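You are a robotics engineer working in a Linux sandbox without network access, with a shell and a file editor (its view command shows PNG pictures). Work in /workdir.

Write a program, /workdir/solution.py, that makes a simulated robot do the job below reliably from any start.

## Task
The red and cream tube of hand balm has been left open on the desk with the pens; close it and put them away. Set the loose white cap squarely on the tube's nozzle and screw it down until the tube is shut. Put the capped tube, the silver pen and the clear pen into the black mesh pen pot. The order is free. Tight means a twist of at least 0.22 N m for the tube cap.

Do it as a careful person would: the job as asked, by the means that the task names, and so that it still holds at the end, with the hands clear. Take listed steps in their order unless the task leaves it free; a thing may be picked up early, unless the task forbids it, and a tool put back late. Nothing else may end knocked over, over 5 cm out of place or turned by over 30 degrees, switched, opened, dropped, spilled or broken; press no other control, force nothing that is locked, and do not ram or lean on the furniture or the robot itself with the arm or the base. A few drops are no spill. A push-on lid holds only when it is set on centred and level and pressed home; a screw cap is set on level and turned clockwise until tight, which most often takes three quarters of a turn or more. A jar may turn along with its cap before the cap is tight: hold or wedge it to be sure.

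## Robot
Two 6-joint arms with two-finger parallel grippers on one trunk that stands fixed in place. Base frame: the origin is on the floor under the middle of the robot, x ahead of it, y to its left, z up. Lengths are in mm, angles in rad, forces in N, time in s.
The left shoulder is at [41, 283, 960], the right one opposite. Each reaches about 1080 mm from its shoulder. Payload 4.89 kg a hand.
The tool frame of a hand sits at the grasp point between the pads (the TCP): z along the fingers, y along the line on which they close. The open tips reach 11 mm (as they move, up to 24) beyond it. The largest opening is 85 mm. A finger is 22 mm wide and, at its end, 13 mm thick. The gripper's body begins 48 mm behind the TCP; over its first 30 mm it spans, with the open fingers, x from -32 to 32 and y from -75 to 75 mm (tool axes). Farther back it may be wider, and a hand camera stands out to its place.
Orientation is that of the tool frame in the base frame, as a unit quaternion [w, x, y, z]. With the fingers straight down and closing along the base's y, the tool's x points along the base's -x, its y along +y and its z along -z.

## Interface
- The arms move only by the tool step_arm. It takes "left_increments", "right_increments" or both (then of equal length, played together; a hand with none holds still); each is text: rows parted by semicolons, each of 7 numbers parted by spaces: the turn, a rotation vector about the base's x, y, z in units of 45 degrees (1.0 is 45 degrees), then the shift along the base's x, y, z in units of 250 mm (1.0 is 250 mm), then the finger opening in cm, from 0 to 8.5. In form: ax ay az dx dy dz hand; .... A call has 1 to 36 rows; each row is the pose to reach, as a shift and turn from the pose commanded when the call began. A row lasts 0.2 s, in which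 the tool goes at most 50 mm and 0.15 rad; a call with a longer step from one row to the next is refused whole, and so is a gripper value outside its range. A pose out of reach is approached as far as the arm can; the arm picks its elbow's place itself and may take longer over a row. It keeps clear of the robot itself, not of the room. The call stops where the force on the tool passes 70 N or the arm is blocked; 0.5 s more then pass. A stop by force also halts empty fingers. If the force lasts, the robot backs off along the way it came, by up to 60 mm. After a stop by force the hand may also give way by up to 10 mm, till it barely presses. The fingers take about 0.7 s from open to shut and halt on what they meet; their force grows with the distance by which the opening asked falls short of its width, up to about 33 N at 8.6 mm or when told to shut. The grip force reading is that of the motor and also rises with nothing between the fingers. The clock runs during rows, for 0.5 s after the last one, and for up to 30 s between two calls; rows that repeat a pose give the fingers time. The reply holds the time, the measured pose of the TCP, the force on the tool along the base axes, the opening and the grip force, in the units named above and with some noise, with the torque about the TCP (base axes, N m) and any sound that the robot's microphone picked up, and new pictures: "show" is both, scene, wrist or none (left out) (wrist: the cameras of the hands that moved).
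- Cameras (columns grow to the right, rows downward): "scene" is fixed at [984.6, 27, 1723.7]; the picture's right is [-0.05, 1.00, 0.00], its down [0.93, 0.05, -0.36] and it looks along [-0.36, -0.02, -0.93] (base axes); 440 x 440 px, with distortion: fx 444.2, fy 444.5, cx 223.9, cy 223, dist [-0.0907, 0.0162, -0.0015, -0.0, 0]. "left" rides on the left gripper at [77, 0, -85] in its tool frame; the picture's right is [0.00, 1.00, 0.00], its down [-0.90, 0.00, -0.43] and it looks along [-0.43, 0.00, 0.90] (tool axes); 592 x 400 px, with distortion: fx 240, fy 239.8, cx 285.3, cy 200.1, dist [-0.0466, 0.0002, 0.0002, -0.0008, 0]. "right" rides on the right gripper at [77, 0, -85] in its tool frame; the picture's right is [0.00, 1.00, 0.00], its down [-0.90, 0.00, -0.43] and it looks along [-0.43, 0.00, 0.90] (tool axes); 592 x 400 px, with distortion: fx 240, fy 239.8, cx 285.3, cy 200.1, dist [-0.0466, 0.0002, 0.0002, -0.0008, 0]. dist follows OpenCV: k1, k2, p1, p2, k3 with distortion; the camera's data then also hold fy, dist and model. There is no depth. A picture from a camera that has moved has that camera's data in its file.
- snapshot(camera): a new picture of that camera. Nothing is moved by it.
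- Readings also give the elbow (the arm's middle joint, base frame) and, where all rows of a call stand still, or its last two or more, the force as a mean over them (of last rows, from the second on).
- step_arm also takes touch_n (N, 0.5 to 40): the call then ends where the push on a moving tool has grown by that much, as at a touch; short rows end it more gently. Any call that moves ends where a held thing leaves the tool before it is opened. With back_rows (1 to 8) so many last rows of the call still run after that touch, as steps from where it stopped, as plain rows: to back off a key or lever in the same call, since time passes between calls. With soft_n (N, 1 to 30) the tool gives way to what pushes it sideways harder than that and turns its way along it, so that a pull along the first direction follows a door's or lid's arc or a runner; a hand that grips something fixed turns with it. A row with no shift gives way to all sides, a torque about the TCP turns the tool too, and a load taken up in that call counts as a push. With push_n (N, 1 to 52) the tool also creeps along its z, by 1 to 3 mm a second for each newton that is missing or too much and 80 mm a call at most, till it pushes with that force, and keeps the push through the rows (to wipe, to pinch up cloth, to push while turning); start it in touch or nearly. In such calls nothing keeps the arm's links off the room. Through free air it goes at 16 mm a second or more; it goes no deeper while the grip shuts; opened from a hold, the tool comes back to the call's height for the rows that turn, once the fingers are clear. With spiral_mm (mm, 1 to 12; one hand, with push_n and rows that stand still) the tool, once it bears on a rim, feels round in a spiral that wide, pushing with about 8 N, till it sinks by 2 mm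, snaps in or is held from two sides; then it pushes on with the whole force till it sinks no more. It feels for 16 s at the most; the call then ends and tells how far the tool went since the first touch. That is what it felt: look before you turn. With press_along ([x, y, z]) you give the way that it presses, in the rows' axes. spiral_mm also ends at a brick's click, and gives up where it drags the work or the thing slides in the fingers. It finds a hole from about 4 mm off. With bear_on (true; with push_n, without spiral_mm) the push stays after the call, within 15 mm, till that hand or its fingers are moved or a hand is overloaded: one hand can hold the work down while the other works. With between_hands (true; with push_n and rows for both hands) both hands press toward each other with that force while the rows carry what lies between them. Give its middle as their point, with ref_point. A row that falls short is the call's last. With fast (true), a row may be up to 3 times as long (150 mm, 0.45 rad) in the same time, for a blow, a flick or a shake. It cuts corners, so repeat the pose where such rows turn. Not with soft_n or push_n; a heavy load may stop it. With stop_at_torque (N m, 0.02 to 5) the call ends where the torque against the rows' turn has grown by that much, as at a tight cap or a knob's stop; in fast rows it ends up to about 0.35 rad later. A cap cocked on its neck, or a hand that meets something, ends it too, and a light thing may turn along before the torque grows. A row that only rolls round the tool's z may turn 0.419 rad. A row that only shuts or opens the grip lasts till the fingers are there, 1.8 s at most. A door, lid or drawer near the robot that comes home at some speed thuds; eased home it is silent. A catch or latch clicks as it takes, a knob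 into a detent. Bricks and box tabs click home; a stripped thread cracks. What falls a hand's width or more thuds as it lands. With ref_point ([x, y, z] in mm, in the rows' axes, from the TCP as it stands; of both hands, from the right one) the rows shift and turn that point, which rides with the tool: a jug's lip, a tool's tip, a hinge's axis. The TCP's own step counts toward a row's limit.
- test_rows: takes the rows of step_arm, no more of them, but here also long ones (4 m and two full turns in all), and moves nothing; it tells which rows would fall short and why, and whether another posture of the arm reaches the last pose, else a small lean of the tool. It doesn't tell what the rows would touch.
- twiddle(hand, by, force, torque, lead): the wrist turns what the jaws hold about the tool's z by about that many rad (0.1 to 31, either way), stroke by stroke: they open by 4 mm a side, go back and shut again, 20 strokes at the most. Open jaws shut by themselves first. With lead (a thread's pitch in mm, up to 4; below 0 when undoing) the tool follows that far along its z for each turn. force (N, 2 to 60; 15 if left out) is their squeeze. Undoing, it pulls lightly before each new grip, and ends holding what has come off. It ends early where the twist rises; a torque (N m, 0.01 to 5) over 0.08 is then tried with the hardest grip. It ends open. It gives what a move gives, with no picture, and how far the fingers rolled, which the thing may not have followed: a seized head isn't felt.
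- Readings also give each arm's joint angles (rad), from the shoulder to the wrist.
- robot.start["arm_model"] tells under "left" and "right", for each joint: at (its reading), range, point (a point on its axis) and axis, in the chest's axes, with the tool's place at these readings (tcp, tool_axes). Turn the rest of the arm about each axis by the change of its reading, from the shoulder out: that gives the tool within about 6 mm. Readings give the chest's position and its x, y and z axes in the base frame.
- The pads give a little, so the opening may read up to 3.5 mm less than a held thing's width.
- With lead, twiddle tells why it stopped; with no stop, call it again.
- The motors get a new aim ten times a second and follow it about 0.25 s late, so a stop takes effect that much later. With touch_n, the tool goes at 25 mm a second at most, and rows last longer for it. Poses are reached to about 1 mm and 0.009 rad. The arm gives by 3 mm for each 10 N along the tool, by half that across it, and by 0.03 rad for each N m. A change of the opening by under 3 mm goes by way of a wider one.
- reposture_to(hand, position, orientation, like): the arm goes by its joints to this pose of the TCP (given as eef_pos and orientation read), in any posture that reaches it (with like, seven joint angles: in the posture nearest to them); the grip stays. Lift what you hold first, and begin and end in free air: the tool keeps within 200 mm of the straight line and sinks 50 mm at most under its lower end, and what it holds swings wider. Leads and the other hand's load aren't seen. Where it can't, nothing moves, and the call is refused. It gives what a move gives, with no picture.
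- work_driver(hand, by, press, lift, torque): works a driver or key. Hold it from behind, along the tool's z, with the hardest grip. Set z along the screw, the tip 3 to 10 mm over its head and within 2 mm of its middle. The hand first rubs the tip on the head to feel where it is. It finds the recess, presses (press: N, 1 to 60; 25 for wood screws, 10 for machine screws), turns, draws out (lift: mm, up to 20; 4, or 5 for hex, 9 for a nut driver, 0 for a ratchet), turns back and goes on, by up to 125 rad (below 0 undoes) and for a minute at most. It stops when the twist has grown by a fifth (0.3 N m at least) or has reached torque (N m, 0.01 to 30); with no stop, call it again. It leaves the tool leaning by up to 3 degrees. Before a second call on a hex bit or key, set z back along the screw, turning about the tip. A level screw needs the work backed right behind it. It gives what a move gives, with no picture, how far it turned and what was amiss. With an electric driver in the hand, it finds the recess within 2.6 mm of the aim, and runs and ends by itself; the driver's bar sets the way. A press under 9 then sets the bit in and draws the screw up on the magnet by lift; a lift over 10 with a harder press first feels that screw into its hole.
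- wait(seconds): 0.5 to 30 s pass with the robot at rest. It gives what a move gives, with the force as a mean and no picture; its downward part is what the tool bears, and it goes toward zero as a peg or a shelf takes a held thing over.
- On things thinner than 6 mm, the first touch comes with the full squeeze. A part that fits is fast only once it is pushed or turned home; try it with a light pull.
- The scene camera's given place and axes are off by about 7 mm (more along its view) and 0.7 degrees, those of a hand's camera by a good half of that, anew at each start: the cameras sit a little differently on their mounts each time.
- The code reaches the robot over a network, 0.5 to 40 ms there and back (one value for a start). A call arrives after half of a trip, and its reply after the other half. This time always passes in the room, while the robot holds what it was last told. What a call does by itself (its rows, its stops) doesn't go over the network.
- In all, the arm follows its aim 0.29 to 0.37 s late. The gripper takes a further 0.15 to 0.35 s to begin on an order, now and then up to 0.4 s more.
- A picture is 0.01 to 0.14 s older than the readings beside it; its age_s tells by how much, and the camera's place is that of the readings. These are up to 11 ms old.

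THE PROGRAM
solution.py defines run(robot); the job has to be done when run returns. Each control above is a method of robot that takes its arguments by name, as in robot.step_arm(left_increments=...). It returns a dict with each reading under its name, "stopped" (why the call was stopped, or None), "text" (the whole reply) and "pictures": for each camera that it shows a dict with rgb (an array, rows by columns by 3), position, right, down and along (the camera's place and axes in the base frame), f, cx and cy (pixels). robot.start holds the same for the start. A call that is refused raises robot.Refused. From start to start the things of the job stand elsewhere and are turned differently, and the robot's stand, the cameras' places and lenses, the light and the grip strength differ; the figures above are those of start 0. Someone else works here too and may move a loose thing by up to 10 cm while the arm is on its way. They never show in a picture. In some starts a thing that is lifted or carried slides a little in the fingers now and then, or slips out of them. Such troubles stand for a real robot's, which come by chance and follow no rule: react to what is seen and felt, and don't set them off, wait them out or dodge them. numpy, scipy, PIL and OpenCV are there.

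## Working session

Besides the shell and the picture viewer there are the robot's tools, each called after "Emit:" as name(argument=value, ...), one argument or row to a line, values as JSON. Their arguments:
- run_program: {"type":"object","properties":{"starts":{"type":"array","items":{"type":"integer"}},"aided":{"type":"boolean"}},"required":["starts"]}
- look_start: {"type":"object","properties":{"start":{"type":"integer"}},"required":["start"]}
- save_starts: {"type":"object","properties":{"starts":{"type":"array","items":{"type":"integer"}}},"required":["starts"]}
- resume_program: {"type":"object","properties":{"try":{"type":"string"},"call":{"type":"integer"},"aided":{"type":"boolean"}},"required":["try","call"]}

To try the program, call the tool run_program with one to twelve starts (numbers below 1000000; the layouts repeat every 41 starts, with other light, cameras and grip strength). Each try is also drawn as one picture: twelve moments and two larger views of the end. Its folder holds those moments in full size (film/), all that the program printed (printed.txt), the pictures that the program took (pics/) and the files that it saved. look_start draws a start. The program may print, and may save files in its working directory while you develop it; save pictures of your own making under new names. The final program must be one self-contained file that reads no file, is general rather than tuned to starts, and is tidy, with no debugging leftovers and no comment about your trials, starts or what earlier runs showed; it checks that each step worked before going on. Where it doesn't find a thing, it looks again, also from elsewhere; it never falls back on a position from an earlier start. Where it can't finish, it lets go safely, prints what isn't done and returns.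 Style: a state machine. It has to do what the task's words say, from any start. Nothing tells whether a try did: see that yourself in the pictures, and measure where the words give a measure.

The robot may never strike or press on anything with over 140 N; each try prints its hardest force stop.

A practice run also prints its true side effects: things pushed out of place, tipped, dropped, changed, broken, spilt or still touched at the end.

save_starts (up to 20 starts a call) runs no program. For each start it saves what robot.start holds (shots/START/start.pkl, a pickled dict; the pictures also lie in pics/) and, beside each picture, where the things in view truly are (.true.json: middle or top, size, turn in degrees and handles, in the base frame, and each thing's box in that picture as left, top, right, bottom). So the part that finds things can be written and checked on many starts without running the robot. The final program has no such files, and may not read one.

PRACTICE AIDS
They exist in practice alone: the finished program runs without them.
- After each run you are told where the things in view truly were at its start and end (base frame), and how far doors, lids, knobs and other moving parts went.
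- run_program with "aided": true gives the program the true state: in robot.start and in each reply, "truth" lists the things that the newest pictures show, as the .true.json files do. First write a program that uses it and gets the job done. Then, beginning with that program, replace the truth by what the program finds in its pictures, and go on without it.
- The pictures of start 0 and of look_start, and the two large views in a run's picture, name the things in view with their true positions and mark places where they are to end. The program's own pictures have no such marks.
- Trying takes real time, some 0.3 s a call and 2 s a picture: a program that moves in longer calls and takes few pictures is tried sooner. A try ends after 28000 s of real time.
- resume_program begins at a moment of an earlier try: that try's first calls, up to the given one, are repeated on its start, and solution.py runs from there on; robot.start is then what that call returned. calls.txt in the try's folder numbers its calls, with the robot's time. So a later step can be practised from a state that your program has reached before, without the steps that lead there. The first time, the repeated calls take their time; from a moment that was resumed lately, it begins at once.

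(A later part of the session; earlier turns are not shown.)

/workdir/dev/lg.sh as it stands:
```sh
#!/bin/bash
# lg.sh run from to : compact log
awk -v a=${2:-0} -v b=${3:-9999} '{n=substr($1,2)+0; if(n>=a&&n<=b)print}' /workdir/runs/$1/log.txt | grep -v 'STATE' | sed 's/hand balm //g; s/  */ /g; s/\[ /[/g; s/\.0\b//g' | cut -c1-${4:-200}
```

Emit:
run_program(
  starts=[164,165,166,169,170,171,174,175,176,177,178,180],
  aided=true,
)

```text
start 164: the program ran to its end; ended at 496 s after 238 calls; force stops 0; side effects: none; picture: runs/036_start164/film.png
truly, at the start (base frame, mm): hand balm tube middle [799.0, 143.0, 759.0], turned -1.0 degrees; pen pot middle [724.0, -132.0, 802.0], turned 34.0 degrees; silver pen middle [827.0, 35.0, 758.0], turned -35.0 degrees; clear pen middle [932.0, 59.0, 758.0], turned 109.0 degrees; tube cap middle [770.0, 230.0, 760.0], turned -90.0 degrees
truly, at the end (base frame, mm): hand balm tube middle [748.0, -133.0, 799.0], turned 86.0 degrees; pen pot middle [728.0, -132.0, 802.0], turned 36.0 degrees; silver pen middle [742.0, -151.0, 824.0], turned -49.0 degrees; clear pen middle [746.0, -113.0, 831.0], turned 35.0 degrees; tube cap middle [752.0, -133.0, 853.0], turned 15.0 degrees
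truly, parts that move: volume knob turns from 0 (shut) to 270 (open) degrees: 0 at the start, 0 to 0 on the way, 0 at the end; mic gain knob turns from 0 (shut) to 270 (open) degrees: 0 at the start, 0 to 0 on the way, 0 at the end; line gain knob turns from 0 (shut) to 270 (open) degrees: 0 at the start, 0 to 0 on the way, 0 at the end; monitor screen turns from 0 (shut) to 16 (open) degrees: -0 at the start, -0 to -0 on the way, -0 at the end; bench side speaker power button slides from 0 (shut) to 2 (open) mm: -0 at the start, -0 to -0 on the way, -0 at the end; mouse click button slides from 0 (shut) to 1 (open) mm: -0 at the start, -0 to -0 on the way, -0 at the end; monitor brighter button slides from 0 (shut) to 2 (open) mm: -0 at the start, -0 to -0 on the way, -0 at the end; mouse wheel turns from 0 (shut) to 360 (open) degrees: 0 at the start, 0 to 0 on the way, 0 at the end
Done: the shut tube and both pens are in the pot.

start 165: the program ran to its end; ended at 533 s after 265 calls; force stops 0; side effects: none; picture: runs/036_start165/film.png
truly, at the start (base frame, mm): hand balm tube middle [799.0, 93.0, 759.0], turned -1.0 degrees; pen pot middle [793.0, -30.0, 802.0], turned -168.0 degrees; silver pen middle [882.0, -87.0, 758.0], turned 109.0 degrees; clear pen middle [917.0, 131.0, 758.0], turned 89.0 degrees; tube cap middle [770.0, 180.0, 760.0], turned -90.0 degrees; bench side speaker power button middle [972.0, -321.0, 968.0], slid to -0.0 (shut 0.0, open 2.0); bench side speaker level knob middle [911.0, -462.0, 970.0], turned to 135.0 degrees (shut 0.0, open 270.0); laptop space key middle [790.0, 517.0, 766.0], slid to -0.0 (shut 0.0, open 1.0); laptop second alt key middle [837.0, 465.0, 766.0], slid to -0.0 (shut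 0.0, open 1.0); laptop alt key middle [745.0, 568.0, 766.0], slid to -0.0 (shut 0.0, open 1.0); black laptop middle [802.0, 515.0, 759.0], turned -48.0 degrees; laptop fn key middle [856.0, 444.0, 766.0], slid to -0.0 (shut 0.0, open 1.0); laptop sys key middle [729.0, 586.0, 766.0], slid to -0.0 (shut 0.0, open 1.0); laptop letter b key middle [801.0, 533.0, 766.0], slid to -0.0 (shut 0.0, open 1.0); laptop letter n key middle [814.0, 519.0, 766.0], slid to -0.0 (shut 0.0, open 1.0); laptop letter v key middle [789.0, 548.0, 766.0], slid to -0.0 (shut 0.0, open 1.0)
truly, at the end (base frame, mm): hand balm tube middle [800.0, -46.0, 799.0], turned 34.0 degrees; pen pot middle [793.0, -31.0, 802.0], turned -169.0 degrees; silver pen middle [781.0, -9.0, 824.0], turned 121.0 degrees; clear pen middle [820.0, -30.0, 831.0], turned -9.0 degrees
truly, parts that move: bench side speaker power button slides from 0 (shut) to 2 (open) mm: -0 at the start, -0 to -0 on the way, -0 at the end; bench side speaker level knob turns from 0 (shut) to 270 (open) degrees: 135 at the start, 135 to 135 on the way, 135 at the end; laptop space key slides from 0 (shut) to 1 (open) mm: -0 at the start, -0 to -0 on the way, -0 at the end; laptop second alt key slides from 0 (shut) to 1 (open) mm: -0 at the start, -0 to -0 on the way, -0 at the end; laptop alt key slides from 0 (shut) to 1 (open) mm: -0 at the start, -0 to -0 on the way, -0 at the end; laptop fn key slides from 0 (shut) to 1 (open) mm: -0 at the start, -0 to -0 on the way, -0 at the end; laptop sys key slides from 0 (shut) to 1 (open) mm: -0 at the start, -0 to -0 on the way, -0 at the end; laptop letter b key slides from 0 (shut) to 1 (open) mm: -0 at the start, -0 to -0 on the way, -0 at the end
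Setback: the pen is no longer where it was.
Done: the shut tube and both pens are in the pot.

start 166: the program ran to its end; ended at 1056 s after 531 calls; force stops 0; side effects: none; picture: runs/036_start166/film.png
truly, at the start (base frame, mm): hand balm tube middle [849.0, 93.0, 759.0], turned -1.0 degrees; pen pot middle [801.0, -143.0, 802.0], turned -121.0 degrees; silver pen middle [920.0, -58.0, 758.0], turned -90.0 degrees; clear pen middle [1003.0, -29.0, 758.0], turned 36.0 degrees
truly, at the end (base frame, mm): hand balm tube middle [815.0, -155.0, 799.0], turned -104.0 degrees; pen pot middle [800.0, -144.0, 802.0], turned -121.0 degrees; silver pen middle [798.0, -120.0, 824.0], turned 90.0 degrees; clear pen middle [803.0, -171.0, 831.0], turned -74.0 degrees; tube cap middle [822.0, -156.0, 852.0], turned -174.0 degrees
truly, parts that move: volume knob turns from 0 (shut) to 270 (open) degrees: 0 at the start, 0 to 0 on the way, 0 at the end; mic gain knob turns from 0 (shut) to 270 (open) degrees: 0 at the start, 0 to 0 on the way, 0 at the end; line gain knob turns from 0 (shut) to 270 (open) degrees: 0 at the start, 0 to 0 on the way, 0 at the end; monitor screen turns from 0 (shut) to 16 (open) degrees: -0 at the start, -0 to -0 on the way, -0 at the end; mouse click button slides from 0 (shut) to 1 (open) mm: -0 at the start, -0 to -0 on the way, -0 at the end; monitor dimmer button slides from 0 (shut) to 2 (open) mm: -0 at the start, -0 to -0 on the way, -0 at the end; monitor brighter button slides from 0 (shut) to 2 (open) mm: -0 at the start, -0 to -0 on the way, -0 at the end; monitor power button slides from 0 (shut) to 2 (open) mm: -0 at the start, -0 to -0 on the way, -0 at the end
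Setback: the right hand was stopped: stopped in row 11 (right hand): the held thing left the tool; the commanded pose is now the measured one.
Setback: the pen has slipped out.
Setback: the fingers met something over the pen.
Setback: the fingers met something over the pen.
Setback: the pen has slipped out.
Setback: the right hand was stopped: stopped in row 8 (right hand): the held thing left the tool; the commanded pose is now the measured one.
Setback: the pen is no longer where it was.
Setback: the pen has slipped out.
Done: the shut tube and both pens are in the pot.

start 169: the program ran to its end; ended at 813 s after 412 calls; force stops 0; side effects: none; picture: runs/036_start169/film.png
truly, at the start (base frame, mm): hand balm tube middle [799.0, 93.0, 759.0], turned -1.0 degrees; pen pot middle [747.0, -43.0, 802.0], turned 46.0 degrees; silver pen middle [873.0, -105.0, 758.0], turned 75.0 degrees; clear pen middle [947.0, 39.0, 758.0], turned 130.0 degrees; tube cap middle [770.0, 180.0, 760.0], turned -90.0 degrees; laptop space key middle [790.0, 517.0, 766.0], slid to -0.0 (shut 0.0, open 1.0); laptop second alt key middle [837.0, 465.0, 766.0], slid to -0.0 (shut 0.0, open 1.0); laptop alt key middle [745.0, 568.0, 766.0], slid to -0.0 (shut 0.0, open 1.0); black laptop middle [802.0, 515.0, 759.0], turned -48.0 degrees; laptop fn key middle [856.0, 444.0, 766.0], slid to -0.0 (shut 0.0, open 1.0); laptop letter n key middle [814.0, 519.0, 766.0], slid to -0.0 (shut 0.0, open 1.0); laptop letter b key middle [801.0, 533.0, 766.0], slid to -0.0 (shut 0.0, open 1.0); laptop sys key middle [729.0, 586.0, 766.0], slid to -0.0 (shut 0.0, open 1.0); laptop letter m key middle [826.0, 505.0, 766.0], slid to -0.0 (shut 0.0, open 1.0); laptop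 letter v key middle [789.0, 548.0, 766.0], slid to -0.0 (shut 0.0, open 1.0); laptop comma key middle [839.0, 491.0, 766.0], slid to -0.0 (shut 0.0, open 1.0)
truly, at the end (base frame, mm): hand balm tube middle [767.0, -47.0, 799.0], turned 83.0 degrees; pen pot middle [748.0, -44.0, 802.0], turned 48.0 degrees; silver pen middle [740.0, -20.0, 824.0], turned 111.0 degrees; clear pen middle [760.0, -68.0, 831.0], turned -59.0 degrees
truly, parts that move: laptop space key slides from 0 (shut) to 1 (open) mm: -0 at the start, -0 to -0 on the way, -0 at the end; laptop second alt key slides from 0 (shut) to 1 (open) mm: -0 at the start, -0 to -0 on the way, -0 at the end; laptop alt key slides from 0 (shut) to 1 (open) mm: -0 at the start, -0 to -0 on the way, -0 at the end; laptop fn key slides from 0 (shut) to 1 (open) mm: -0 at the start, -0 to -0 on the way, -0 at the end; laptop letter n key slides from 0 (shut) to 1 (open) mm: -0 at the start, -0 to -0 on the way, -0 at the end; laptop letter b key slides from 0 (shut) to 1 (open) mm: -0 at the start, -0 to -0 on the way, -0 at the end; laptop sys key slides from 0 (shut) to 1 (open) mm: -0 at the start, -0 to -0 on the way, -0 at the end; laptop letter m key slides from 0 (shut) to 1 (open) mm: -0 at the start, -0 to -0 on the way, -0 at the end
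Setback: the left hand was stopped: stopped in row 8 (left hand): the held thing left the tool; the commanded pose is now the measured one.
Setback: the cap would not go onto the nozzle.
Setback: the right hand was stopped: stopped in row 10 (right hand): the held thing left the tool; the commanded pose is now the measured one.
Done: the shut tube and both pens are in the pot.

start 170: the program ran to its end; ended at 663 s after 321 calls; force stops 0; side effects: none; picture: runs/036_start170/film.png
truly, at the start (base frame, mm): hand balm tube middle [849.0, 143.0, 759.0], turned -1.0 degrees; pen pot middle [779.0, -111.0, 802.0], turned -100.0 degrees; silver pen middle [883.0, -59.0, 758.0], turned -106.0 degrees; clear pen middle [978.0, 65.0, 758.0], turned 99.0 degrees; tube cap middle [820.0, 230.0, 760.0], turned -90.0 degrees
truly, at the end (base frame, mm): hand balm tube middle [796.0, -128.0, 799.0], turned 39.0 degrees; pen pot middle [785.0, -117.0, 802.0], turned -104.0 degrees; silver pen middle [790.0, -93.0, 824.0], turned 65.0 degrees; clear pen middle [810.0, -110.0, 830.0], turned 6.0 degrees; tube cap middle [802.0, -135.0, 852.0], turned -5.0 degrees
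truly, parts that move: volume knob turns from 0 (shut) to 270 (open) degrees: 0 at the start, 0 to 0 on the way, 0 at the end; mic gain knob turns from 0 (shut) to 270 (open) degrees: 0 at the start, 0 to 0 on the way, 0 at the end; line gain knob turns from 0 (shut) to 270 (open) degrees: 0 at the start, 0 to 0 on the way, 0 at the end; monitor screen turns from 0 (shut) to 16 (open) degrees: -0 at the start, -0 to -0 on the way, -0 at the end; bench side speaker power button slides from 0 (shut) to 2 (open) mm: -0 at the start, -0 to -0 on the way, -0 at the end; mouse click button slides from 0 (shut) to 1 (open) mm: -0 at the start, -0 to -0 on the way, -0 at the end; silver pen button slides from 0 (shut) to 4 (open) mm: -0 at the start, -0 to -0 on the way, -0 at the end; monitor dimmer button slides from 0 (shut) to 2 (open) mm: -0 at the start, -0 to -0 on the way, -0 at the end
Setback: the left hand was stopped: stopped in row 7 (left hand): the held thing left the tool; the commanded pose is now the measured one.
Setback: the right hand was stopped: stopped in row 8 (right hand): the held thing left the tool; the commanded pose is now the measured one.
Done: the shut tube and both pens are in the pot.

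start 171: the program ran to its end; ended at 625 s after 298 calls; force stops 0; side effects: none; picture: runs/036_start171/film.png
truly, at the start (base frame, mm): hand balm tube middle [799.0, 143.0, 759.0], turned -1.0 degrees; pen pot middle [756.0, -42.0, 802.0], turned -102.0 degrees; silver pen middle [957.0, 48.0, 758.0], turned -24.0 degrees; clear pen middle [894.0, 223.0, 758.0], turned -119.0 degrees; tube cap middle [770.0, 230.0, 760.0], turned -90.0 degrees
truly, at the end (base frame, mm): hand balm tube middle [775.0, -40.0, 799.0], turned 72.0 degrees; pen pot middle [759.0, -43.0, 802.0], turned -99.0 degrees; silver pen middle [775.0, -60.0, 823.0], turned -15.0 degrees; clear pen middle [748.0, -17.0, 831.0], turned 117.0 degrees
truly, parts that move: volume knob turns from 0 (shut) to 270 (open) degrees: 0 at the start, 0 to 0 on the way, 0 at the end; mic gain knob turns from 0 (shut) to 270 (open) degrees: 0 at the start, 0 to 0 on the way, 0 at the end; line gain knob turns from 0 (shut) to 270 (open) degrees: 0 at the start, 0 to 0 on the way, 0 at the end; monitor screen turns from 0 (shut) to 16 (open) degrees: -0 at the start, -0 to -0 on the way, -0 at the end; bench side speaker power button slides from 0 (shut) to 2 (open) mm: -0 at the start, -0 to -0 on the way, -0 at the end; mouse click button slides from 0 (shut) to 1 (open) mm: -0 at the start, -0 to -0 on the way, -0 at the end; monitor power button slides from 0 (shut) to 2 (open) mm: -0 at the start, -0 to -0 on the way, -0 at the end; clear pen button slides from 0 (shut) to 4 (open) mm: -0 at the start, -0 to -0 on the way, -0 at the end
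Setback: the right hand was stopped: stopped in row 7 (right hand): the held thing left the tool; the commanded pose is now the measured one.
Setback: the left hand was stopped: stopped in row 7 (left hand): the held thing left the tool; the commanded pose is now the measured one.
Done: the shut tube and both pens are in the pot.

start 174: the program ran to its end; ended at 576 s after 273 calls; force stops 0; side effects: none; picture: runs/036_start174/film.png
truly, at the start (base frame, mm): hand balm tube middle [849.0, 93.0, 759.0], turned -1.0 degrees; pen pot middle [813.0, -131.0, 802.0], turned 139.0 degrees; silver pen middle [933.0, -94.0, 758.0], turned -121.0 degrees; clear pen middle [979.0, -7.0, 758.0], turned -3.0 degrees; bench side speaker level knob middle [961.0, -462.0, 970.0], turned to 135.0 degrees (shut 0.0, open 270.0); grey laptop lid middle [857.0, -450.0, 770.0], turned to -0.0 degrees (shut 0.0, open 105.0); grey laptop middle [858.0, -451.0, 759.0], turned -147.0 degrees
truly, at the end (base frame, mm): hand balm tube middle [831.0, -141.0, 799.0], turned 63.0 degrees; pen pot middle [818.0, -134.0, 802.0], turned 144.0 degrees; silver pen middle [807.0, -110.0, 825.0], turned 110.0 degrees; clear pen middle [818.0, -150.0, 822.0], turned -42.0 degrees
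truly, parts that move: bench side speaker level knob turns from 0 (shut) to 270 (open) degrees: 135 at the start, 135 to 135 on the way, 135 at the end; grey laptop lid turns from 0 (shut) to 105 (open) degrees: -0 at the start, -0 to -0 on the way, -0 at the end; volume knob turns from 0 (shut) to 270 (open) degrees: 0 at the start, 0 to 0 on the way, 0 at the end; mic gain knob turns from 0 (shut) to 270 (open) degrees: 0 at the start, 0 to 0 on the way, 0 at the end; line gain knob turns from 0 (shut) to 270 (open) degrees: 0 at the start, 0 to 0 on the way, 0 at the end; monitor screen turns from 0 (shut) to 16 (open) degrees: -0 at the start, -0 to -0 on the way, -0 at the end; monitor dimmer button slides from 0 (shut) to 2 (open) mm: -0 at the start, -0 to -0 on the way, -0 at the end; monitor brighter button slides from 0 (shut) to 2 (open) mm: -0 at the start, -0 to -0 on the way, -0 at the end
Setback: the pen is no longer where it was.
Done: the shut tube and both pens are in the pot.

start 175: the program ran to its end; ended at 484 s after 229 calls; force stops 0; side effects: none; picture: runs/036_start175/film.png
truly, at the start (base frame, mm): hand balm tube middle [899.0, 93.0, 759.0], turned -1.0 degrees; pen pot middle [792.0, -50.0, 802.0], turned -118.0 degrees; silver pen middle [921.0, -142.0, 758.0], turned 99.0 degrees; clear pen middle [982.0, 106.0, 758.0], turned 118.0 degrees; bench side speaker level knob middle [1011.0, -462.0, 970.0], turned to 135.0 degrees (shut 0.0, open 270.0)
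truly, at the end (base frame, mm): hand balm tube middle [806.0, -65.0, 799.0], turned 56.0 degrees; pen pot middle [795.0, -53.0, 802.0], turned -120.0 degrees; silver pen middle [816.0, -43.0, 824.0], turned 10.0 degrees; clear pen middle [797.0, -26.0, 830.0], turned 67.0 degrees
truly, parts that move: bench side speaker level knob turns from 0 (shut) to 270 (open) degrees: 135 at the start, 135 to 135 on the way, 135 at the end; volume knob turns from 0 (shut) to 270 (open) degrees: 0 at the start, 0 to 0 on the way, 0 at the end; mic gain knob turns from 0 (shut) to 270 (open) degrees: 0 at the start, 0 to 0 on the way, 0 at the end; line gain knob turns from 0 (shut) to 270 (open) degrees: 0 at the start, 0 to 0 on the way, 0 at the end; monitor screen turns from 0 (shut) to 16 (open) degrees: -0 at the start, -0 to -0 on the way, -0 at the end; silver pen button slides from 0 (shut) to 4 (open) mm: -0 at the start, -0 to -0 on the way, -0 at the end; monitor dimmer button slides from 0 (shut) to 2 (open) mm: -0 at the start, -0 to -0 on the way, -0 at the end; clear pen button slides from 0 (shut) to 4 (open) mm: -0 at the start, -0 to -0 on the way, -0 at the end
Done: the shut tube and both pens are in the pot.

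start 176: the program ran to its end; ended at 498 s after 237 calls; force stops 0; side effects: none; picture: runs/036_start176/film.png
truly, at the start (base frame, mm): hand balm tube middle [799.0, 143.0, 759.0], turned -1.0 degrees; pen pot middle [745.0, -83.0, 802.0], turned -13.0 degrees; silver pen middle [864.0, -92.0, 758.0], turned 91.0 degrees; clear pen middle [957.0, 32.0, 758.0], turned 67.0 degrees; tube cap middle [770.0, 230.0, 760.0], turned -90.0 degrees
truly, at the end (base frame, mm): hand balm tube middle [763.0, -95.0, 799.0], turned 61.0 degrees; pen pot middle [749.0, -85.0, 802.0], turned -15.0 degrees; silver pen middle [740.0, -61.0, 825.0], turned 117.0 degrees; clear pen middle [772.0, -73.0, 830.0], turned 20.0 degrees; tube cap middle [769.0, -98.0, 852.0], turned 10.0 degrees
truly, parts that move: volume knob turns from 0 (shut) to 270 (open) degrees: 0 at the start, 0 to 0 on the way, 0 at the end; mic gain knob turns from 0 (shut) to 270 (open) degrees: 0 at the start, 0 to 0 on the way, 0 at the end; line gain knob turns from 0 (shut) to 270 (open) degrees: 0 at the start, 0 to 0 on the way, 0 at the end; monitor screen turns from 0 (shut) to 16 (open) degrees: -0 at the start, -0 to -0 on the way, -0 at the end; bench side speaker power button slides from 0 (shut) to 2 (open) mm: -0 at the start, -0 to -0 on the way, -0 at the end; mouse click button slides from 0 (shut) to 1 (open) mm: -0 at the start, -0 to -0 on the way, -0 at the end; monitor power button slides from 0 (shut) to 2 (open) mm: -0 at the start, -0 to -0 on the way, -0 at the end; monitor dimmer button slides from 0 (shut) to 2 (open) mm: -0 at the start, -0 to -0 on the way, -0 at the end
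Done: the shut tube and both pens are in the pot.

start 177: the program ran to its end; ended at 834 s after 390 calls; force stops 0; side effects: balm on the floor; balm/cap on the floor; picture: runs/036_start177/film.png
truly, at the start (base frame, mm): hand balm tube middle [849.0, 93.0, 759.0], turned -1.0 degrees; pen pot middle [793.0, -150.0, 802.0], turned -136.0 degrees; silver pen middle [908.0, -121.0, 758.0], turned -101.0 degrees; clear pen middle [1023.0, -40.0, 758.0], turned -134.0 degrees; tube cap middle [820.0, 180.0, 760.0], turned -90.0 degrees
truly, at the end (base frame, mm): hand balm tube middle [456.0, -121.0, 61.0], turned 20.0 degrees; pen pot middle [792.0, -153.0, 802.0], turned -135.0 degrees; silver pen middle [817.0, -161.0, 824.0], turned -9.0 degrees; clear pen middle [786.0, -128.0, 830.0], turned 109.0 degrees
truly, parts that move: volume knob turns from 0 (shut) to 270 (open) degrees: 0 at the start, 0 to 0 on the way, 0 at the end; mic gain knob turns from 0 (shut) to 270 (open) degrees: 0 at the start, 0 to 0 on the way, 0 at the end; line gain knob turns from 0 (shut) to 270 (open) degrees: 0 at the start, 0 to 0 on the way, 0 at the end; monitor screen turns from 0 (shut) to 16 (open) degrees: -0 at the start, -0 to -0 on the way, -0 at the end; mouse click button slides from 0 (shut) to 1 (open) mm: -0 at the start, -0 to -0 on the way, -0 at the end; monitor dimmer button slides from 0 (shut) to 2 (open) mm: -0 at the start, -0 to -0 on the way, -0 at the end; laptop second ctrl key slides from 0 (shut) to 1 (open) mm: -0 at the start, -0 to -0 on the way, -0 at the end; clear pen button slides from 0 (shut) to 4 (open) mm: -0 at the start, -0 to -0 on the way, -0 at the end
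Setback: the right hand was stopped: stopped in row 11 (right hand): the held thing left the tool; the commanded pose is now the measured one.
Setback: the right hand was stopped: stopped in row 11 (right hand): the held thing left the tool; the commanded pose is now the measured one.
Not done: the tube is not shut; the tube is not in the pot.

start 178: the program ran to its end; ended at 506 s after 249 calls; force stops 0; side effects: none; picture: runs/036_start178/film.png
truly, at the start (base frame, mm): hand balm tube middle [849.0, 93.0, 759.0], turned -1.0 degrees; pen pot middle [818.0, -85.0, 802.0], turned -86.0 degrees; silver pen middle [956.0, -158.0, 758.0], turned 96.0 degrees; clear pen middle [979.0, 43.0, 758.0], turned -149.0 degrees; tube cap middle [820.0, 180.0, 760.0], turned -90.0 degrees; laptop space key middle [840.0, 517.0, 766.0], slid to -0.0 (shut 0.0, open 1.0)
truly, at the end (base frame, mm): hand balm tube middle [827.0, -97.0, 799.0], turned 58.0 degrees; pen pot middle [818.0, -85.0, 802.0], turned -86.0 degrees; silver pen middle [793.0, -86.0, 824.0], turned -172.0 degrees; clear pen middle [813.0, -60.0, 830.0], turned 104.0 degrees
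truly, parts that move: laptop space key slides from 0 (shut) to 1 (open) mm: -0 at the start, -0 to -0 on the way, -0 at the end; volume knob turns from 0 (shut) to 270 (open) degrees: 0 at the start, 0 to 0 on the way, 0 at the end; monitor screen turns from 0 (shut) to 16 (open) degrees: -0 at the start, -0 to -0 on the way, -0 at the end; mouse click button slides from 0 (shut) to 1 (open) mm: -0 at the start, -0 to -0 on the way, -0 at the end; mic gain knob turns from 0 (shut) to 270 (open) degrees: 0 at the start, 0 to 0 on the way, 0 at the end; line gain knob turns from 0 (shut) to 270 (open) degrees: 0 at the start, 0 to 0 on the way, 0 at the end; monitor dimmer button slides from 0 (shut) to 2 (open) mm: -0 at the start, -0 to -0 on the way, -0 at the end; bench side speaker power button slides from 0 (shut) to 2 (open) mm: -0 at the start, -0 to -0 on the way, -0 at the end
Setback: the left hand was stopped: stopped in row 6 (left hand): the held thing left the tool; the commanded pose is now the measured one.
Setback: the right fingers missed the pen.
Done: the shut tube and both pens are in the pot.

start 180: the program ran to its end; ended at 533 s after 265 calls; force stops 0; side effects: none; picture: runs/036_start180/film.png
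truly, at the start (base frame, mm): hand balm tube middle [899.0, 43.0, 759.0], turned -1.0 degrees; pen pot middle [896.0, -104.0, 802.0], turned 136.0 degrees; silver pen middle [1006.0, -140.0, 758.0], turned 90.0 degrees; clear pen middle [1022.0, 38.0, 758.0], turned -175.0 degrees
truly, at the end (base frame, mm): hand balm tube middle [885.0, -118.0, 799.0], turned 135.0 degrees; pen pot middle [895.0, -106.0, 802.0], turned 135.0 degrees; silver pen middle [900.0, -80.0, 825.0], turned 80.0 degrees; clear pen middle [902.0, -128.0, 828.0], turned -84.0 degrees
truly, parts that move: volume knob turns from 0 (shut) to 270 (open) degrees: 0 at the start, 0 to 0 on the way, 0 at the end; monitor screen turns from 0 (shut) to 16 (open) degrees: -0 at the start, -0 to -0 on the way, -0 at the end; mic gain knob turns from 0 (shut) to 270 (open) degrees: 0 at the start, 0 to 0 on the way, 0 at the end; line gain knob turns from 0 (shut) to 270 (open) degrees: 0 at the start, 0 to 0 on the way, 0 at the end; laptop second ctrl key slides from 0 (shut) to 1 (open) mm: -0 at the start, -0 to -0 on the way, -0 at the end; clear pen button slides from 0 (shut) to 4 (open) mm: -0 at the start, -0 to -0 on the way, -0 at the end; laptop fn key slides from 0 (shut) to 1 (open) mm: -0 at the start, -0 to -0 on the way, -0 at the end; laptop second shift key slides from 0 (shut) to 1 (open) mm: -0 at the start, -0 to -0 on the way, -0 at the end
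Done: the shut tube and both pens are in the pot.
```

```bash
cd /workdir/dev; ./lg.sh 036_start177 0 260 230 | grep -v "  call\|touch\|again" | head -60
```

```text
[28 55s] calibrated {'scene': array([-1.2, -1.8, -4.7, 0.1, -0.4, -0.6]), 'left': array([-3.6, -1.1, -0.4, -0.4, 0.3, -0.4]), 'right': array([1.2, -2.3, -7. , -0.8, 0. , -0. ])} [705. -50. 753.1] 0.39
[30 61s] seen <pot [793.2 -151.3 753.1] ax 0/0 s 0.74> <tube [847.8 90.3 759.4] ax -92/82 s 0.87> <cap [818.8 179. 760.6] ax 0/0 s 1.00> <pen [906.8 -129.6 757.6] ax 80/90 s 0.45 L153> <pen [1013.3 -50.3 757.6] ax 48/90 s 0.45 L15
[32 67s] cap <cap [819.5 178.6 760.6] ax 0/0 s 1.00> <cap [819.5 178.6 760.6] ax 0/0 s 1.00> [(1, np.float64(0.98), np.float32(-0.01))] tube:[849, 93, 759]t82 tube cap:[820, 180, 760]t0
[32 67s] shift left ([819.5 178.6 775. ] z -0/0 x 90) ([780. 125. 775.] z 0/0 x 90)
[44 85s] grip 23.90
[53 102s] seen <pot [793.3 -150.8 753.1] ax 0/0 s 0.76> <tube [847.8 90.2 759.4] ax -92/82 s 0.87> <cap [778.4 123.2 760.6] ax 0/0 s 1.00> <pen [906.3 -132.1 757.6] ax 80/90 s 0.45 L153> <pen [1013.3 -50.3 757.6] ax 48/90 s 0.45 L
[55 109s] cap <cap [778.7 122.9 760.6] ax 0/0 s 1.00> <cap [778.7 122.9 760.6] ax 0/0 s 1.00> [(1, np.float64(0.98), np.float32(-0.01)), (1, np.float64(0.98), np.float32(0.01))] tube:[849, 93, 759]t82 tube cap:[779, 124, 760]t0
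[66 126s] grip 28.10
[67 128s] capping ([822. 241.4 824.1] z -50/13 x -50) ([778.7 122.9 775. ] z -180/0 x -120) ([845. 100. 838.1] z -98/80 x -98) ([838. 50.4 948.9] z 82/16 x 172)
[81 152s] grip 23.60
[87 164s] tube in hand <tube [-15.4 -0.1 16.6] ax 0/84 s 0.87> ([-18.3 0.5 17.5] z 0/97 x -90) 0.85
[91 170s] cap in hand <cap [0.2 -0. 17.3] ax -176/180 s 1.00> ([0.8 0. 17.4] z -177/0 x -120) 0.95
[94 173s] pre 56.09 tube:[843, 88, 816]t17 tube cap:[841, 71, 878]t17
[95 176s] set True 49.87 tube:[843, 89, 816]t17 tube cap:[841, 73, 871]t17 [0.1, -0.7, 0.6]
[97 203s] call twiddle the twist at the wrist rose to the torque asked for []
[97 203s] twiddle the twist at the wrist rose to the torque asked for 5.90 4 27.70 tube:[843, 89, 816]t18 tube cap:[841, 73, 867]t18
[102 210s] tube in hand <tube [-18.3 0.5 17.5] ax 0/83 s 0.85> ([-17.7 -0.4 16.8] z 0/98 x -90) 0.85
[102 210s] rim 45.51 0.96 [-0.5 0. 53. ]
[106 217s] grip 24.00
[108 222s] call step_arm stopped in row 11 (right hand): the held thing left the tool; the commanded pose is now the measured one []
[108 222s] SLIP <tube [844. 92.3 829.8] ax -99/18 s 0.85> seam 50 edge 139 high 77
[108 222s] PRINT Setback: the right hand was stopped: stopped in row 11 (right hand): the held thing left the tool; the commanded pose is now the measured one.
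[117 240s] seen <pot [793.3 -150.8 753.1] ax 0/0 s 0.77> <tube [805. 27.7 759.4] ax -120/82 s 0.96> <pen [906.8 -129.6 757.6] ax 80/90 s 0.45 L153> <pen [1013.3 -50.3 757.6] ax 48/90 s 0.45 L153> []
[130 260s] grip 28.10
[137 273s] tube in hand <tube [-15.1 -0.5 16.4] ax -0/84 s 0.96> ([-16.5 0.5 17.5] z -1/97 x -91) 0.82
[146 297s] call twiddle the twist at the wrist rose to the torque asked for []
[146 297s] twiddle the twist at the wrist rose to the torque asked for 0.02 2 28.10 tube:[843, 87, 819]t16 tube cap:[842, 72, 871]t16
[151 300s] tube in hand <tube [-16.5 0.5 17.5] ax -1/83 s 0.82> ([-16.2 -0.4 16.9] z -1/97 x -91) 0.88
[151 300s] rim 45.45 0.93 [-0.7 0. 52.9]
[155 308s] grip 24.00
[160 318s] grip 15.20
[167 330s] call step_arm stopped in row 11 (right hand): the torque grew by the amount asked; the commanded pose is now the measured one []
[167 330s] stroke 33 stopped in row 11 (right hand): the torque grew by the amount asked; t 0.23 23.90 15.20 True
[172 337s] grip 24.20
[175 346s] stow right ([816.2 -158.9 881. ] z 161/12 x -109) 103.00
[176 348s] call step_arm stopped in row 11 (right hand): the held thing left the tool; the commanded pose is now the measured one ['heard: thud, thud']
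[176 348s] SLIP <tube [810.3 -113.2 934.5] ax -36/10 s 0.88> seam 71 edge 105 high 181
[176 348s] PRINT Setback: the right hand was stopped: stopped in row 11 (right hand): the held thing left the tool; the commanded pose is now the measured one.
[177 350s] call wait None ['heard: thud']
[198 398s] seen <pot [792.5 -154.5 753.1] ax 0/0 s 0.80> <pen [904.3 -129.2 757.6] ax 80/90 s 0.45 L153> <pen [1013.3 -50.3 757.6] ax 48/90 s 0.45 L153> ['tube', 'cap']
[202 408s] pen <pen [907.3 -126.7 757.6] ax -100/90 s 1.00 L144> -1.2492964
[202 408s] shift right ([910.7 -107. 776.9] z -180/0 x 80) ([899.8 -80.7 776.9] z 0/0 x 105)
[214 431s] grip 10.30
[240 490s] seen <pot [792.5 -154.5 753.1] ax 0/0 s 0.75> <pen [904.9 -102.8 757.6] ax 104/90 s 0.45 L153> <pen [1013.3 -50.3 757.6] ax 48/90 s 0.45 L153> ['tube', 'cap']
[244 501s] pen <pen [904.6 -99.8 757.6] ax -75/90 s 1.00 L142> -1.1043283
[244 501s] take right ([917.1 -145.3 779.3] z 105/26 x 105)
[258 524s] grip 10.20
[259 525s] stow right ([805.3 -150.8 880.6] z -42/54 x 146) 107.00
```

```bash
cd /workdir/dev; grep -h SLIP ../runs/03[1-6]*/log.txt | sed 's/  */ /g' | awk '{print}' | grep -v "<pen" | cut -c1-150
```

```text
[142 298s] SLIP <tube [ 865. -110.7 903.7] ax -78/14 s 0.71> seam 62 edge 112 high 151
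[159 330s] SLIP <tube [ 784. -111.9 804.3] ax -153/82 s 0.97> seam -63 edge 31 high 52
[47 91s] SLIP <cap [801.9 102.9 800.6] ax 124/1 s 1.00> seam 0 edge 49 high 48
[93 173s] SLIP <tube [898.4 91.3 803.8] ax -92/82 s 0.85> seam -2 edge 145 high 51
[68 131s] SLIP <tube [798.8 92.7 805.4] ax -91/82 s 0.87> seam -1 edge 145 high 52
[87 169s] SLIP <tube [742.4 259.9 802.4] ax -61/82 s 0.88> seam 29 edge 88 high 49
[140 293s] SLIP <tube [790. 137.1 824.7] ax -102/11 s 0.74> seam 31 edge 136 high 72
[159 332s] SLIP <tube [812.9 107. 803.7] ax -53/82 s 0.90> seam 37 edge 159 high 51
[199 415s] SLIP <tube [792.6 142.9 833. ] ax -104/14 s 0.77> seam 64 edge 139 high 80
[68 132s] SLIP <tube [931.7 199.9 803.6] ax -90/82 s 0.86> seam 0 edge 230 high 51
[69 135s] SLIP <tube [866. 234.8 803.6] ax -54/83 s 0.95> seam 36 edge 113 high 51
[104 198s] SLIP <tube [903.6 200.3 803.4] ax -50/82 s 0.89> seam 40 edge 151 high 51
[104 198s] SLIP <cap [804.5 100.5 804. ] ax 80/0 s 1.00> seam 0 edge 51 high 52
[151 288s] SLIP <tube [910.9 39.2 816.1] ax -98/26 s 0.87> seam -8 edge 158 high 64
[249 481s] SLIP <tube [863.2 248.9 803.9] ax -50/83 s 0.92> seam 40 edge 110 high 52
[249 481s] SLIP <cap [886.4 -4.9 927.3] ax -97/21 s 1.00> seam -36 edge 133 high 175
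[62 120s] SLIP <tube [798.3 92.5 803.4] ax -91/82 s 0.87> seam -1 edge 144 high 51
[74 148s] SLIP <tube [931.9 201.9 803.9] ax -90/82 s 0.87> seam 0 edge 230 high 51
[74 148s] SLIP <cap [829.6 55.9 932. ] ax -107/16 s 1.00> seam -76 edge 128 high 179
[158 313s] SLIP <tube [920.4 182.2 803.4] ax -91/82 s 0.86> seam -1 edge 218 high 50
[194 378s] SLIP <tube [772.7 251.6 804.3] ax -50/82 s 0.82> seam 40 edge 71 high 51
[194 378s] SLIP <cap [829.5 55.2 805.1] ax -107/16 s 1.00> seam -76 edge 128 high 52
[437 856s] SLIP <tube [771.7 251.4 803.9] ax -50/82 s 0.81> seam 40 edge 70 high 51
[437 856s] SLIP <cap [827.9 50.1 804.8] ax 134/0 s 0.97> seam -0 edge 126 high 52
[111 229s] SLIP <tube [840. 90.4 829.4] ax -107/17 s 0.83> seam 35 edge 138 high 77
[69 133s] SLIP <tube [752.4 218.1 803.1] ax -66/82 s 0.94> seam 24 edge 101 high 50
[152 278s] SLIP <tube [786.7 135. 819.6] ax -104/12 s 0.56> seam -17 edge 136 high 66
[152 278s] SLIP <cap [840.7 48.9 816. ] ax 49/0 s 0.92> seam 0 edge 190 high 63
[41 84s] SLIP <cap [819.7 228.2 804.9] ax -68/0 s 1.00> seam -0 edge 118 high 52
[132 278s] SLIP <tube [807.6 -39.7 909.2] ax -61/10 s 0.87> seam 70 edge 106 high 157
[80 156s] SLIP <tube [763.8 302. 801.6] ax -50/83 s 0.83> seam 40 edge 110 high 49
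[80 156s] SLIP <cap [728.1 177.6 805. ] ax -45/0 s 0.97> seam 0 edge 74 high 53
[108 222s] SLIP <tube [844. 92.3 829.8] ax -99/18 s 0.85> seam 50 edge 139 high 77
[176 348s] SLIP <tube [ 810.3 -113.2 934.5] ax -36/10 s 0.88> seam 71 edge 105 high 181
[47 93s] SLIP <cap [777.4 127.6 803.4] ax 45/0 s 1.00> seam -0 edge 75 high 51
```

View /workdir/runs/036_start177/film.png

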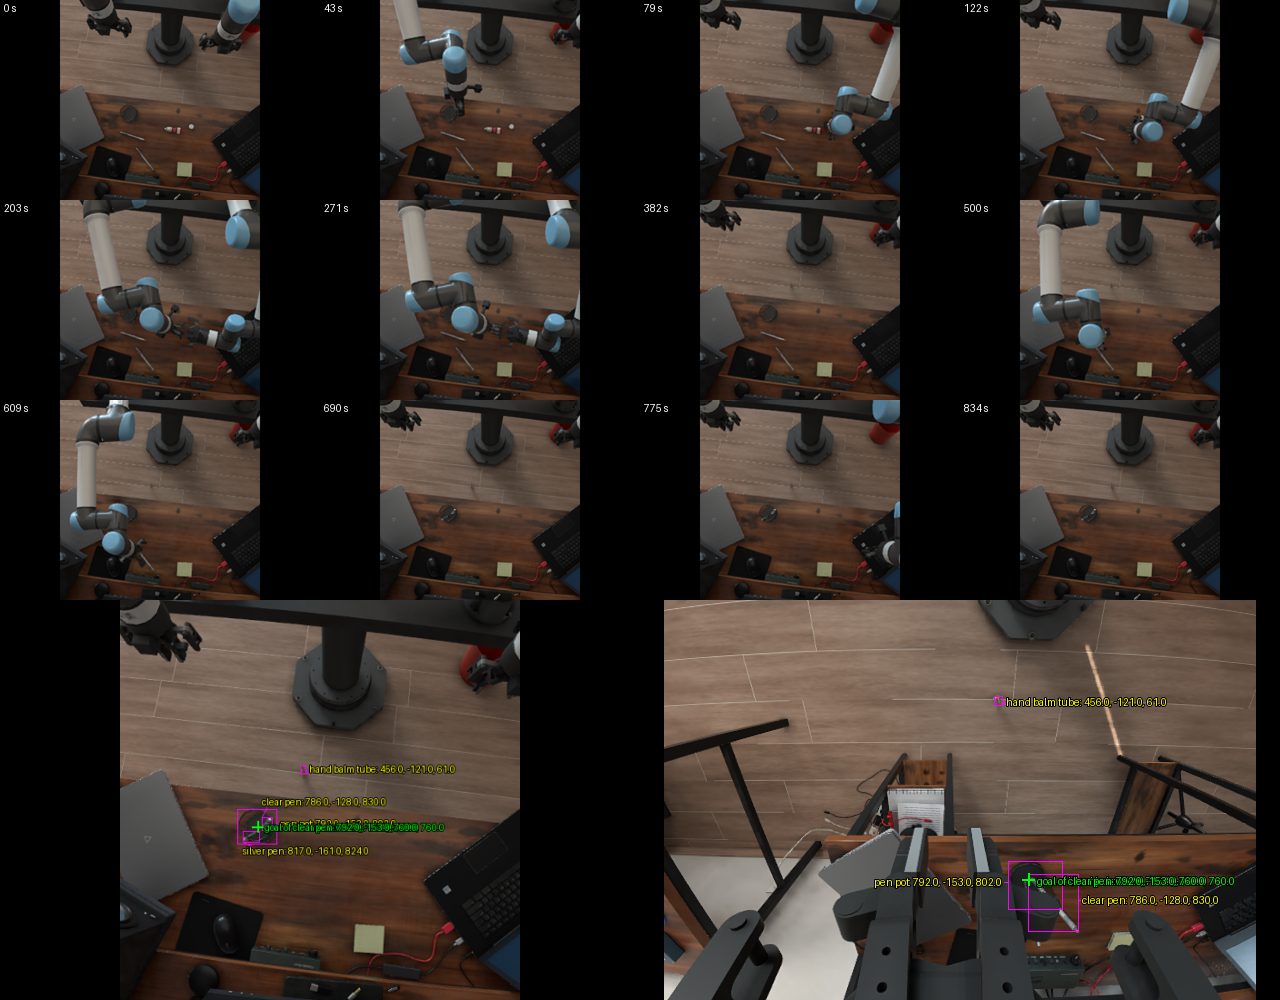

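```bash
cd /workdir/dev; cat fake.py | head -120; ls ../runs/036_start177/snap_1[4-9]*; sed -n '170,178p' ../runs/036_start177/calls.txt
```

```text
# kinematic stand-in for the simulator: tests the state machine's logic with ideal sight
import sys; ARG=sys.argv[1:]
exec(open('/workdir/dev/load.py').read())
import io, traceback
LOG=[]
def _f(a):
    if isinstance(a,Thing): return f"<{a.kind}{'+' if a.capped else ''} {a.p[:2].round()} {bearing(a.axis):.0f}/{angle_between(a.axis,Z):.0f}>"
    if isinstance(a,Pose): return '('+ps(a)+')'
    return str(a)
def log(*a): LOG.append(' '.join(map(_f,a)))
def print(*a,**k): LOG.append('PRINT '+' '.join(map(str,a)))
import builtins
true_of=truth
def truth(b): return ''
class W: pass
class DV:
    def __init__(s): s.pose=Pose(np.zeros(3),np.eye(3))
    def hide(s,*a,**k): pass
def free_spot(th):
    r=W.room; b=th.balls(); o=np.vstack([t.balls() for t in r.things]+[np.zeros((1,4))])
    return min((r.from_clutter(b[:,:3],[3])-b[:,3]).min(),(r.from_edge(b)-8).min(),(r.pot_distance(b[:,:3])-b[:,3]).min(),(cdist(b[:,:2],o[:,:2])-b[:,3:]-o[:,3]).min()+2)>0
def land(th,sd,syaw,tumble=False):
    for k in range(400):
        p=th.p+W.rng.normal(0,sd+0.3*k,3); yaw=(bearing(th.axis) if th.lies or not sd else W.rng.uniform(0,360))+W.rng.normal(0,syaw+.2*k)
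        if th.kind=='cap':
            m=W.rng.choice(3,p=[.5,.35,.15]) if tumble else (1 if th.lies else 0 if th.upright else 2)
            n=standing('cap',p,W.room.desk) if m==0 else lying('cap',p,yaw,W.room.desk) if m==1 else (lambda c:c.moved(c.pose.nudged([0,0,0,180,0,0])))(standing('cap',p,W.room.desk))
        else: n=lying(th.kind,p,yaw,W.room.desk,length=th.length,capped=th.capped)
        if free_spot(n): break
    W.room.things.append(n); return n
def drop(arm,slip):
    l=W.held.pop(arm.name); th=l.moved(arm.pose@l.pose); th.capped=th.kind=='tube' and W.capped
    if any(o.kind==th.kind for o in W.held.values()): return
    if th.kind=='pot': W.room.update(W.room.pot,standing('pot',th.p,W.room.desk)); return
    if (th.capped or th.kind=='pen') and th.upright and flat_distance(th.at(TUBE_TAIL if th.capped else -th.length/2),W.room.pot.p)<40: W.room.stowed.append(th.moved(th.pose.shifted((W.room.desk+2-th.balls()[:,2].min())*Z))); return
    h=min((th.p[2]-W.room.desk)/100,1.5)
    n=land(th,(25 if th.kind=='cap' else 15)*h,25*h,True) if slip else land(th,0,0)
    if slip: log('   SLIP',n)
def someone():
    r=W.room; c=r.things+[r.pot]*(not any(l.kind=='pot' for l in W.held.values()))
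    if not c: return
    th=c[W.rng.integers(len(c))]
    for k in range(100):
        d=heading(W.rng.uniform(0,360))*W.rng.uniform(25,100 if th.kind!='pot' else 60)
        n=th.moved(Pose(th.p+d,turn(Z,W.rng.uniform(-50,50))@th.pose.R))
        if min(flat_distance(n.p,s) for s in ([60,420,0],[60,-420,0]))>1050 or min(flat_distance(n.p,a.pose.p) for a in (W.body.left,W.body.right))<60: continue
        if th.kind=='pot':
            if min(r.from_clutter(n.p),r.from_edge(n.p))>50 and all(flat_distance(t.balls()[:,:3],n.p).min()>65 for t in r.things): r.update(th,n); break
        else:
            r.things.remove(th); ok=free_spot(n) and r.from_edge(n.p)>40; r.things.append(n if ok else th)
            if ok: break
    log('   SOMEONE',th,n)
def play(self,poses,**o):
    W.calls+=1
    if W.calls>6000: raise RuntimeError('too many calls')
    if 'stop_at_torque' in o: return 'the torque grew'
    l=W.held.get(self.name); dist=np.linalg.norm(poses[-1].p-self.pose.p)
    slip_at=W.rng.integers(len(poses)) if l and l.kind!='pot' and dist>30 and 'touch_n' not in o and len(W.held)+0<3 and W.rng.random()<W.slip else -1
    if dist>100 and W.moves and W.rng.random()<0.05: W.moves-=1; someone()
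    if not l: put(self,self.pose,self.grip)
    for k,p in enumerate(poses):
        if self.joints(p,limits=False)[2]<0.01: return 'out of reach'
        going=p.p[2]<self.pose.p[2]
        put(self,p)
        if k==slip_at: drop(self,True); put(self,p,0); return 'the held thing left the tool'
        if 'touch_n' in o and going:
            low=carried(p,hand_balls(round(self.opening)))[:,2].min()
            if low<W.room.desk or l and l.kind=='pot': return 'force on the tool'
            if l and l.kind=='cap' and 'left' in W.held and self.name=='right' and flat_distance(p.p,self.other.pose.p)<90 and rim_height(self.held,self.other.held)<49.8: return 'force on the tool'
            if l and (l.moved(p@l.pose).balls()@[0,0,1,-1]).min()<W.room.desk-2: return 'force on the tool'
        if dist>30 and k%2==0 and 'touch_n' not in o:
            st=Stance(self,p,self.opening,None); near=[t for t in W.room.things+W.room.stowed+[W.room.pot] if (t.kind!='pot' and cdist([p.p],t.balls()[:,:3]).min()<45) or t.kind=='pot' and (l and l.kind=='pot' or self.opening==24 and not l)]
            g=W.room.clearance(st.balls(),near)
            if g<-3: W.hits+=1; log('   HIT',round(g),self.name,p)
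    return None
def fingers(self,opening):
    self.grip=opening; l=W.held.get(self.name); tip=self.pose.apply([0,0,14])
    if opening>0:
        if l: drop(self,False)
        put(self,self.pose,opening); return
    o=W.held.get(self.other.name); c=[(cdist([tip],t.balls()[:,:3]).min(),t) for t in W.room.things]+[(abs(flat_distance(tip,W.room.pot.p)-39)+max(0,abs(tip[2]-W.room.desk-80)-15),W.room.pot)]
    if o and np.linalg.norm(tip-self.other.pose.p)<100:
        th=o.moved(self.other.pose@o.pose); w=24 if self.name=='right' else 16
    else:
        d,th=min(c,key=lambda x:x[0])
        if d>13: put(self,self.pose,0); return
        w={'pen':10,'cap':24,'tube':28,'pot':5}[th.kind]
        if th.kind!='pot':
            W.room.things.remove(th)
            if th.kind=='pen':
                ax=cross(self.pose.R[:,1],Z); ax=ax*np.sign(ax@th.axis); s=(tip-th.p)@th.axis
                th=lying('pen',tip-s*unit(ax),bearing(ax),W.room.desk,length=th.length)
    W.held[self.name]=th.moved(self.pose.inverse()@th.pose); put(self,self.pose,w)
def call(self,control,**k):
    if control=='twiddle':
        if W.held.get('right') and W.held['right'].kind=='cap': W.capped=True
        W.held.pop('right',None); put(self.right,self.right.pose,36); return {'stopped':'torque asked'}
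    return {}
Arm.play,Arm.fingers,Body.call,Body.view=play,fingers,call,lambda s,c:(lambda v:(setattr(v,'pose',Pose(getattr(s,c).pose.apply(CAMERA),np.eye(3))) if c!='scene' else 0,v)[1])(DV())
def nearest(th,d,kind=None):
    c=[t for t in W.room.things+[W.room.pot] if t.kind==th.kind and flat_distance(t.p,th.p)<d and (not t.lies or t.kind=='cap' or abs(t.axis@th.axis)>.97)]
    return min(c,key=lambda t:flat_distance(t.p,th.p),default=None)
def fit_on_desk(th,views):
    t=nearest(th,12)
    return replace(th,score=0) if not t else replace(th.moved(Pose(t.p,th.pose.R)) if th.kind!='tube' else t,score=1)
def fit_pen_line(th,*a):
    t=nearest(th,30); return replace(th,score=1. if t and abs((t.p-th.p)@th.pose.R[:,0])<6 else 0)
def measure_pen(th,*a):
    t=nearest(th,40); return t and replace(t,score=1.)
measure_pen.debug=[0,0]
def fit_cap(th,*a):
    t=nearest(th,15); return replace(t,score=1.) if t else replace(th,score=0)
def face_cap(c,v): return c
face_cap.debug=[]
def fit_outline(th,*a,**k): return replace(th,score=1.)
def measure_rim(*a,**k): return 45.5
def spot_pot(*a): return replace(W.room.pot)
def spot_things(v,room,*a):
    if room.things: return []
    return [lying('pen',t.at(W.rng.normal(0,7)),bearing(t.axis)%180,room.desk,length=153,score=.45) if t.kind=='pen' else replace(t,score=1.) for t in W.room.things]
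../runs/036_start177/snap_145_left.pkl
../runs/036_start177/snap_150_left.pkl
../runs/036_start177/snap_151_right.pkl
../runs/036_start177/snap_161_left.pkl
../runs/036_start177/snap_182_scene.pkl
../runs/036_start177/snap_184_right.pkl
../runs/036_start177/snap_187_right.pkl
../runs/036_start177/snap_189_right.pkl
../runs/036_start177/snap_193_left.pkl
../runs/036_start177/snap_196_left.pkl
../runs/036_start177/snap_198_left.pkl
170 334.2 s step_arm
171 335.4 s step_arm
172 337.2 s step_arm
173 338.9 s step_arm
174 340.5 s step_arm
175 345.5 s step_arm
176 348.3 s step_arm
177 349.8 s wait
178 351.4 s step_arm
```

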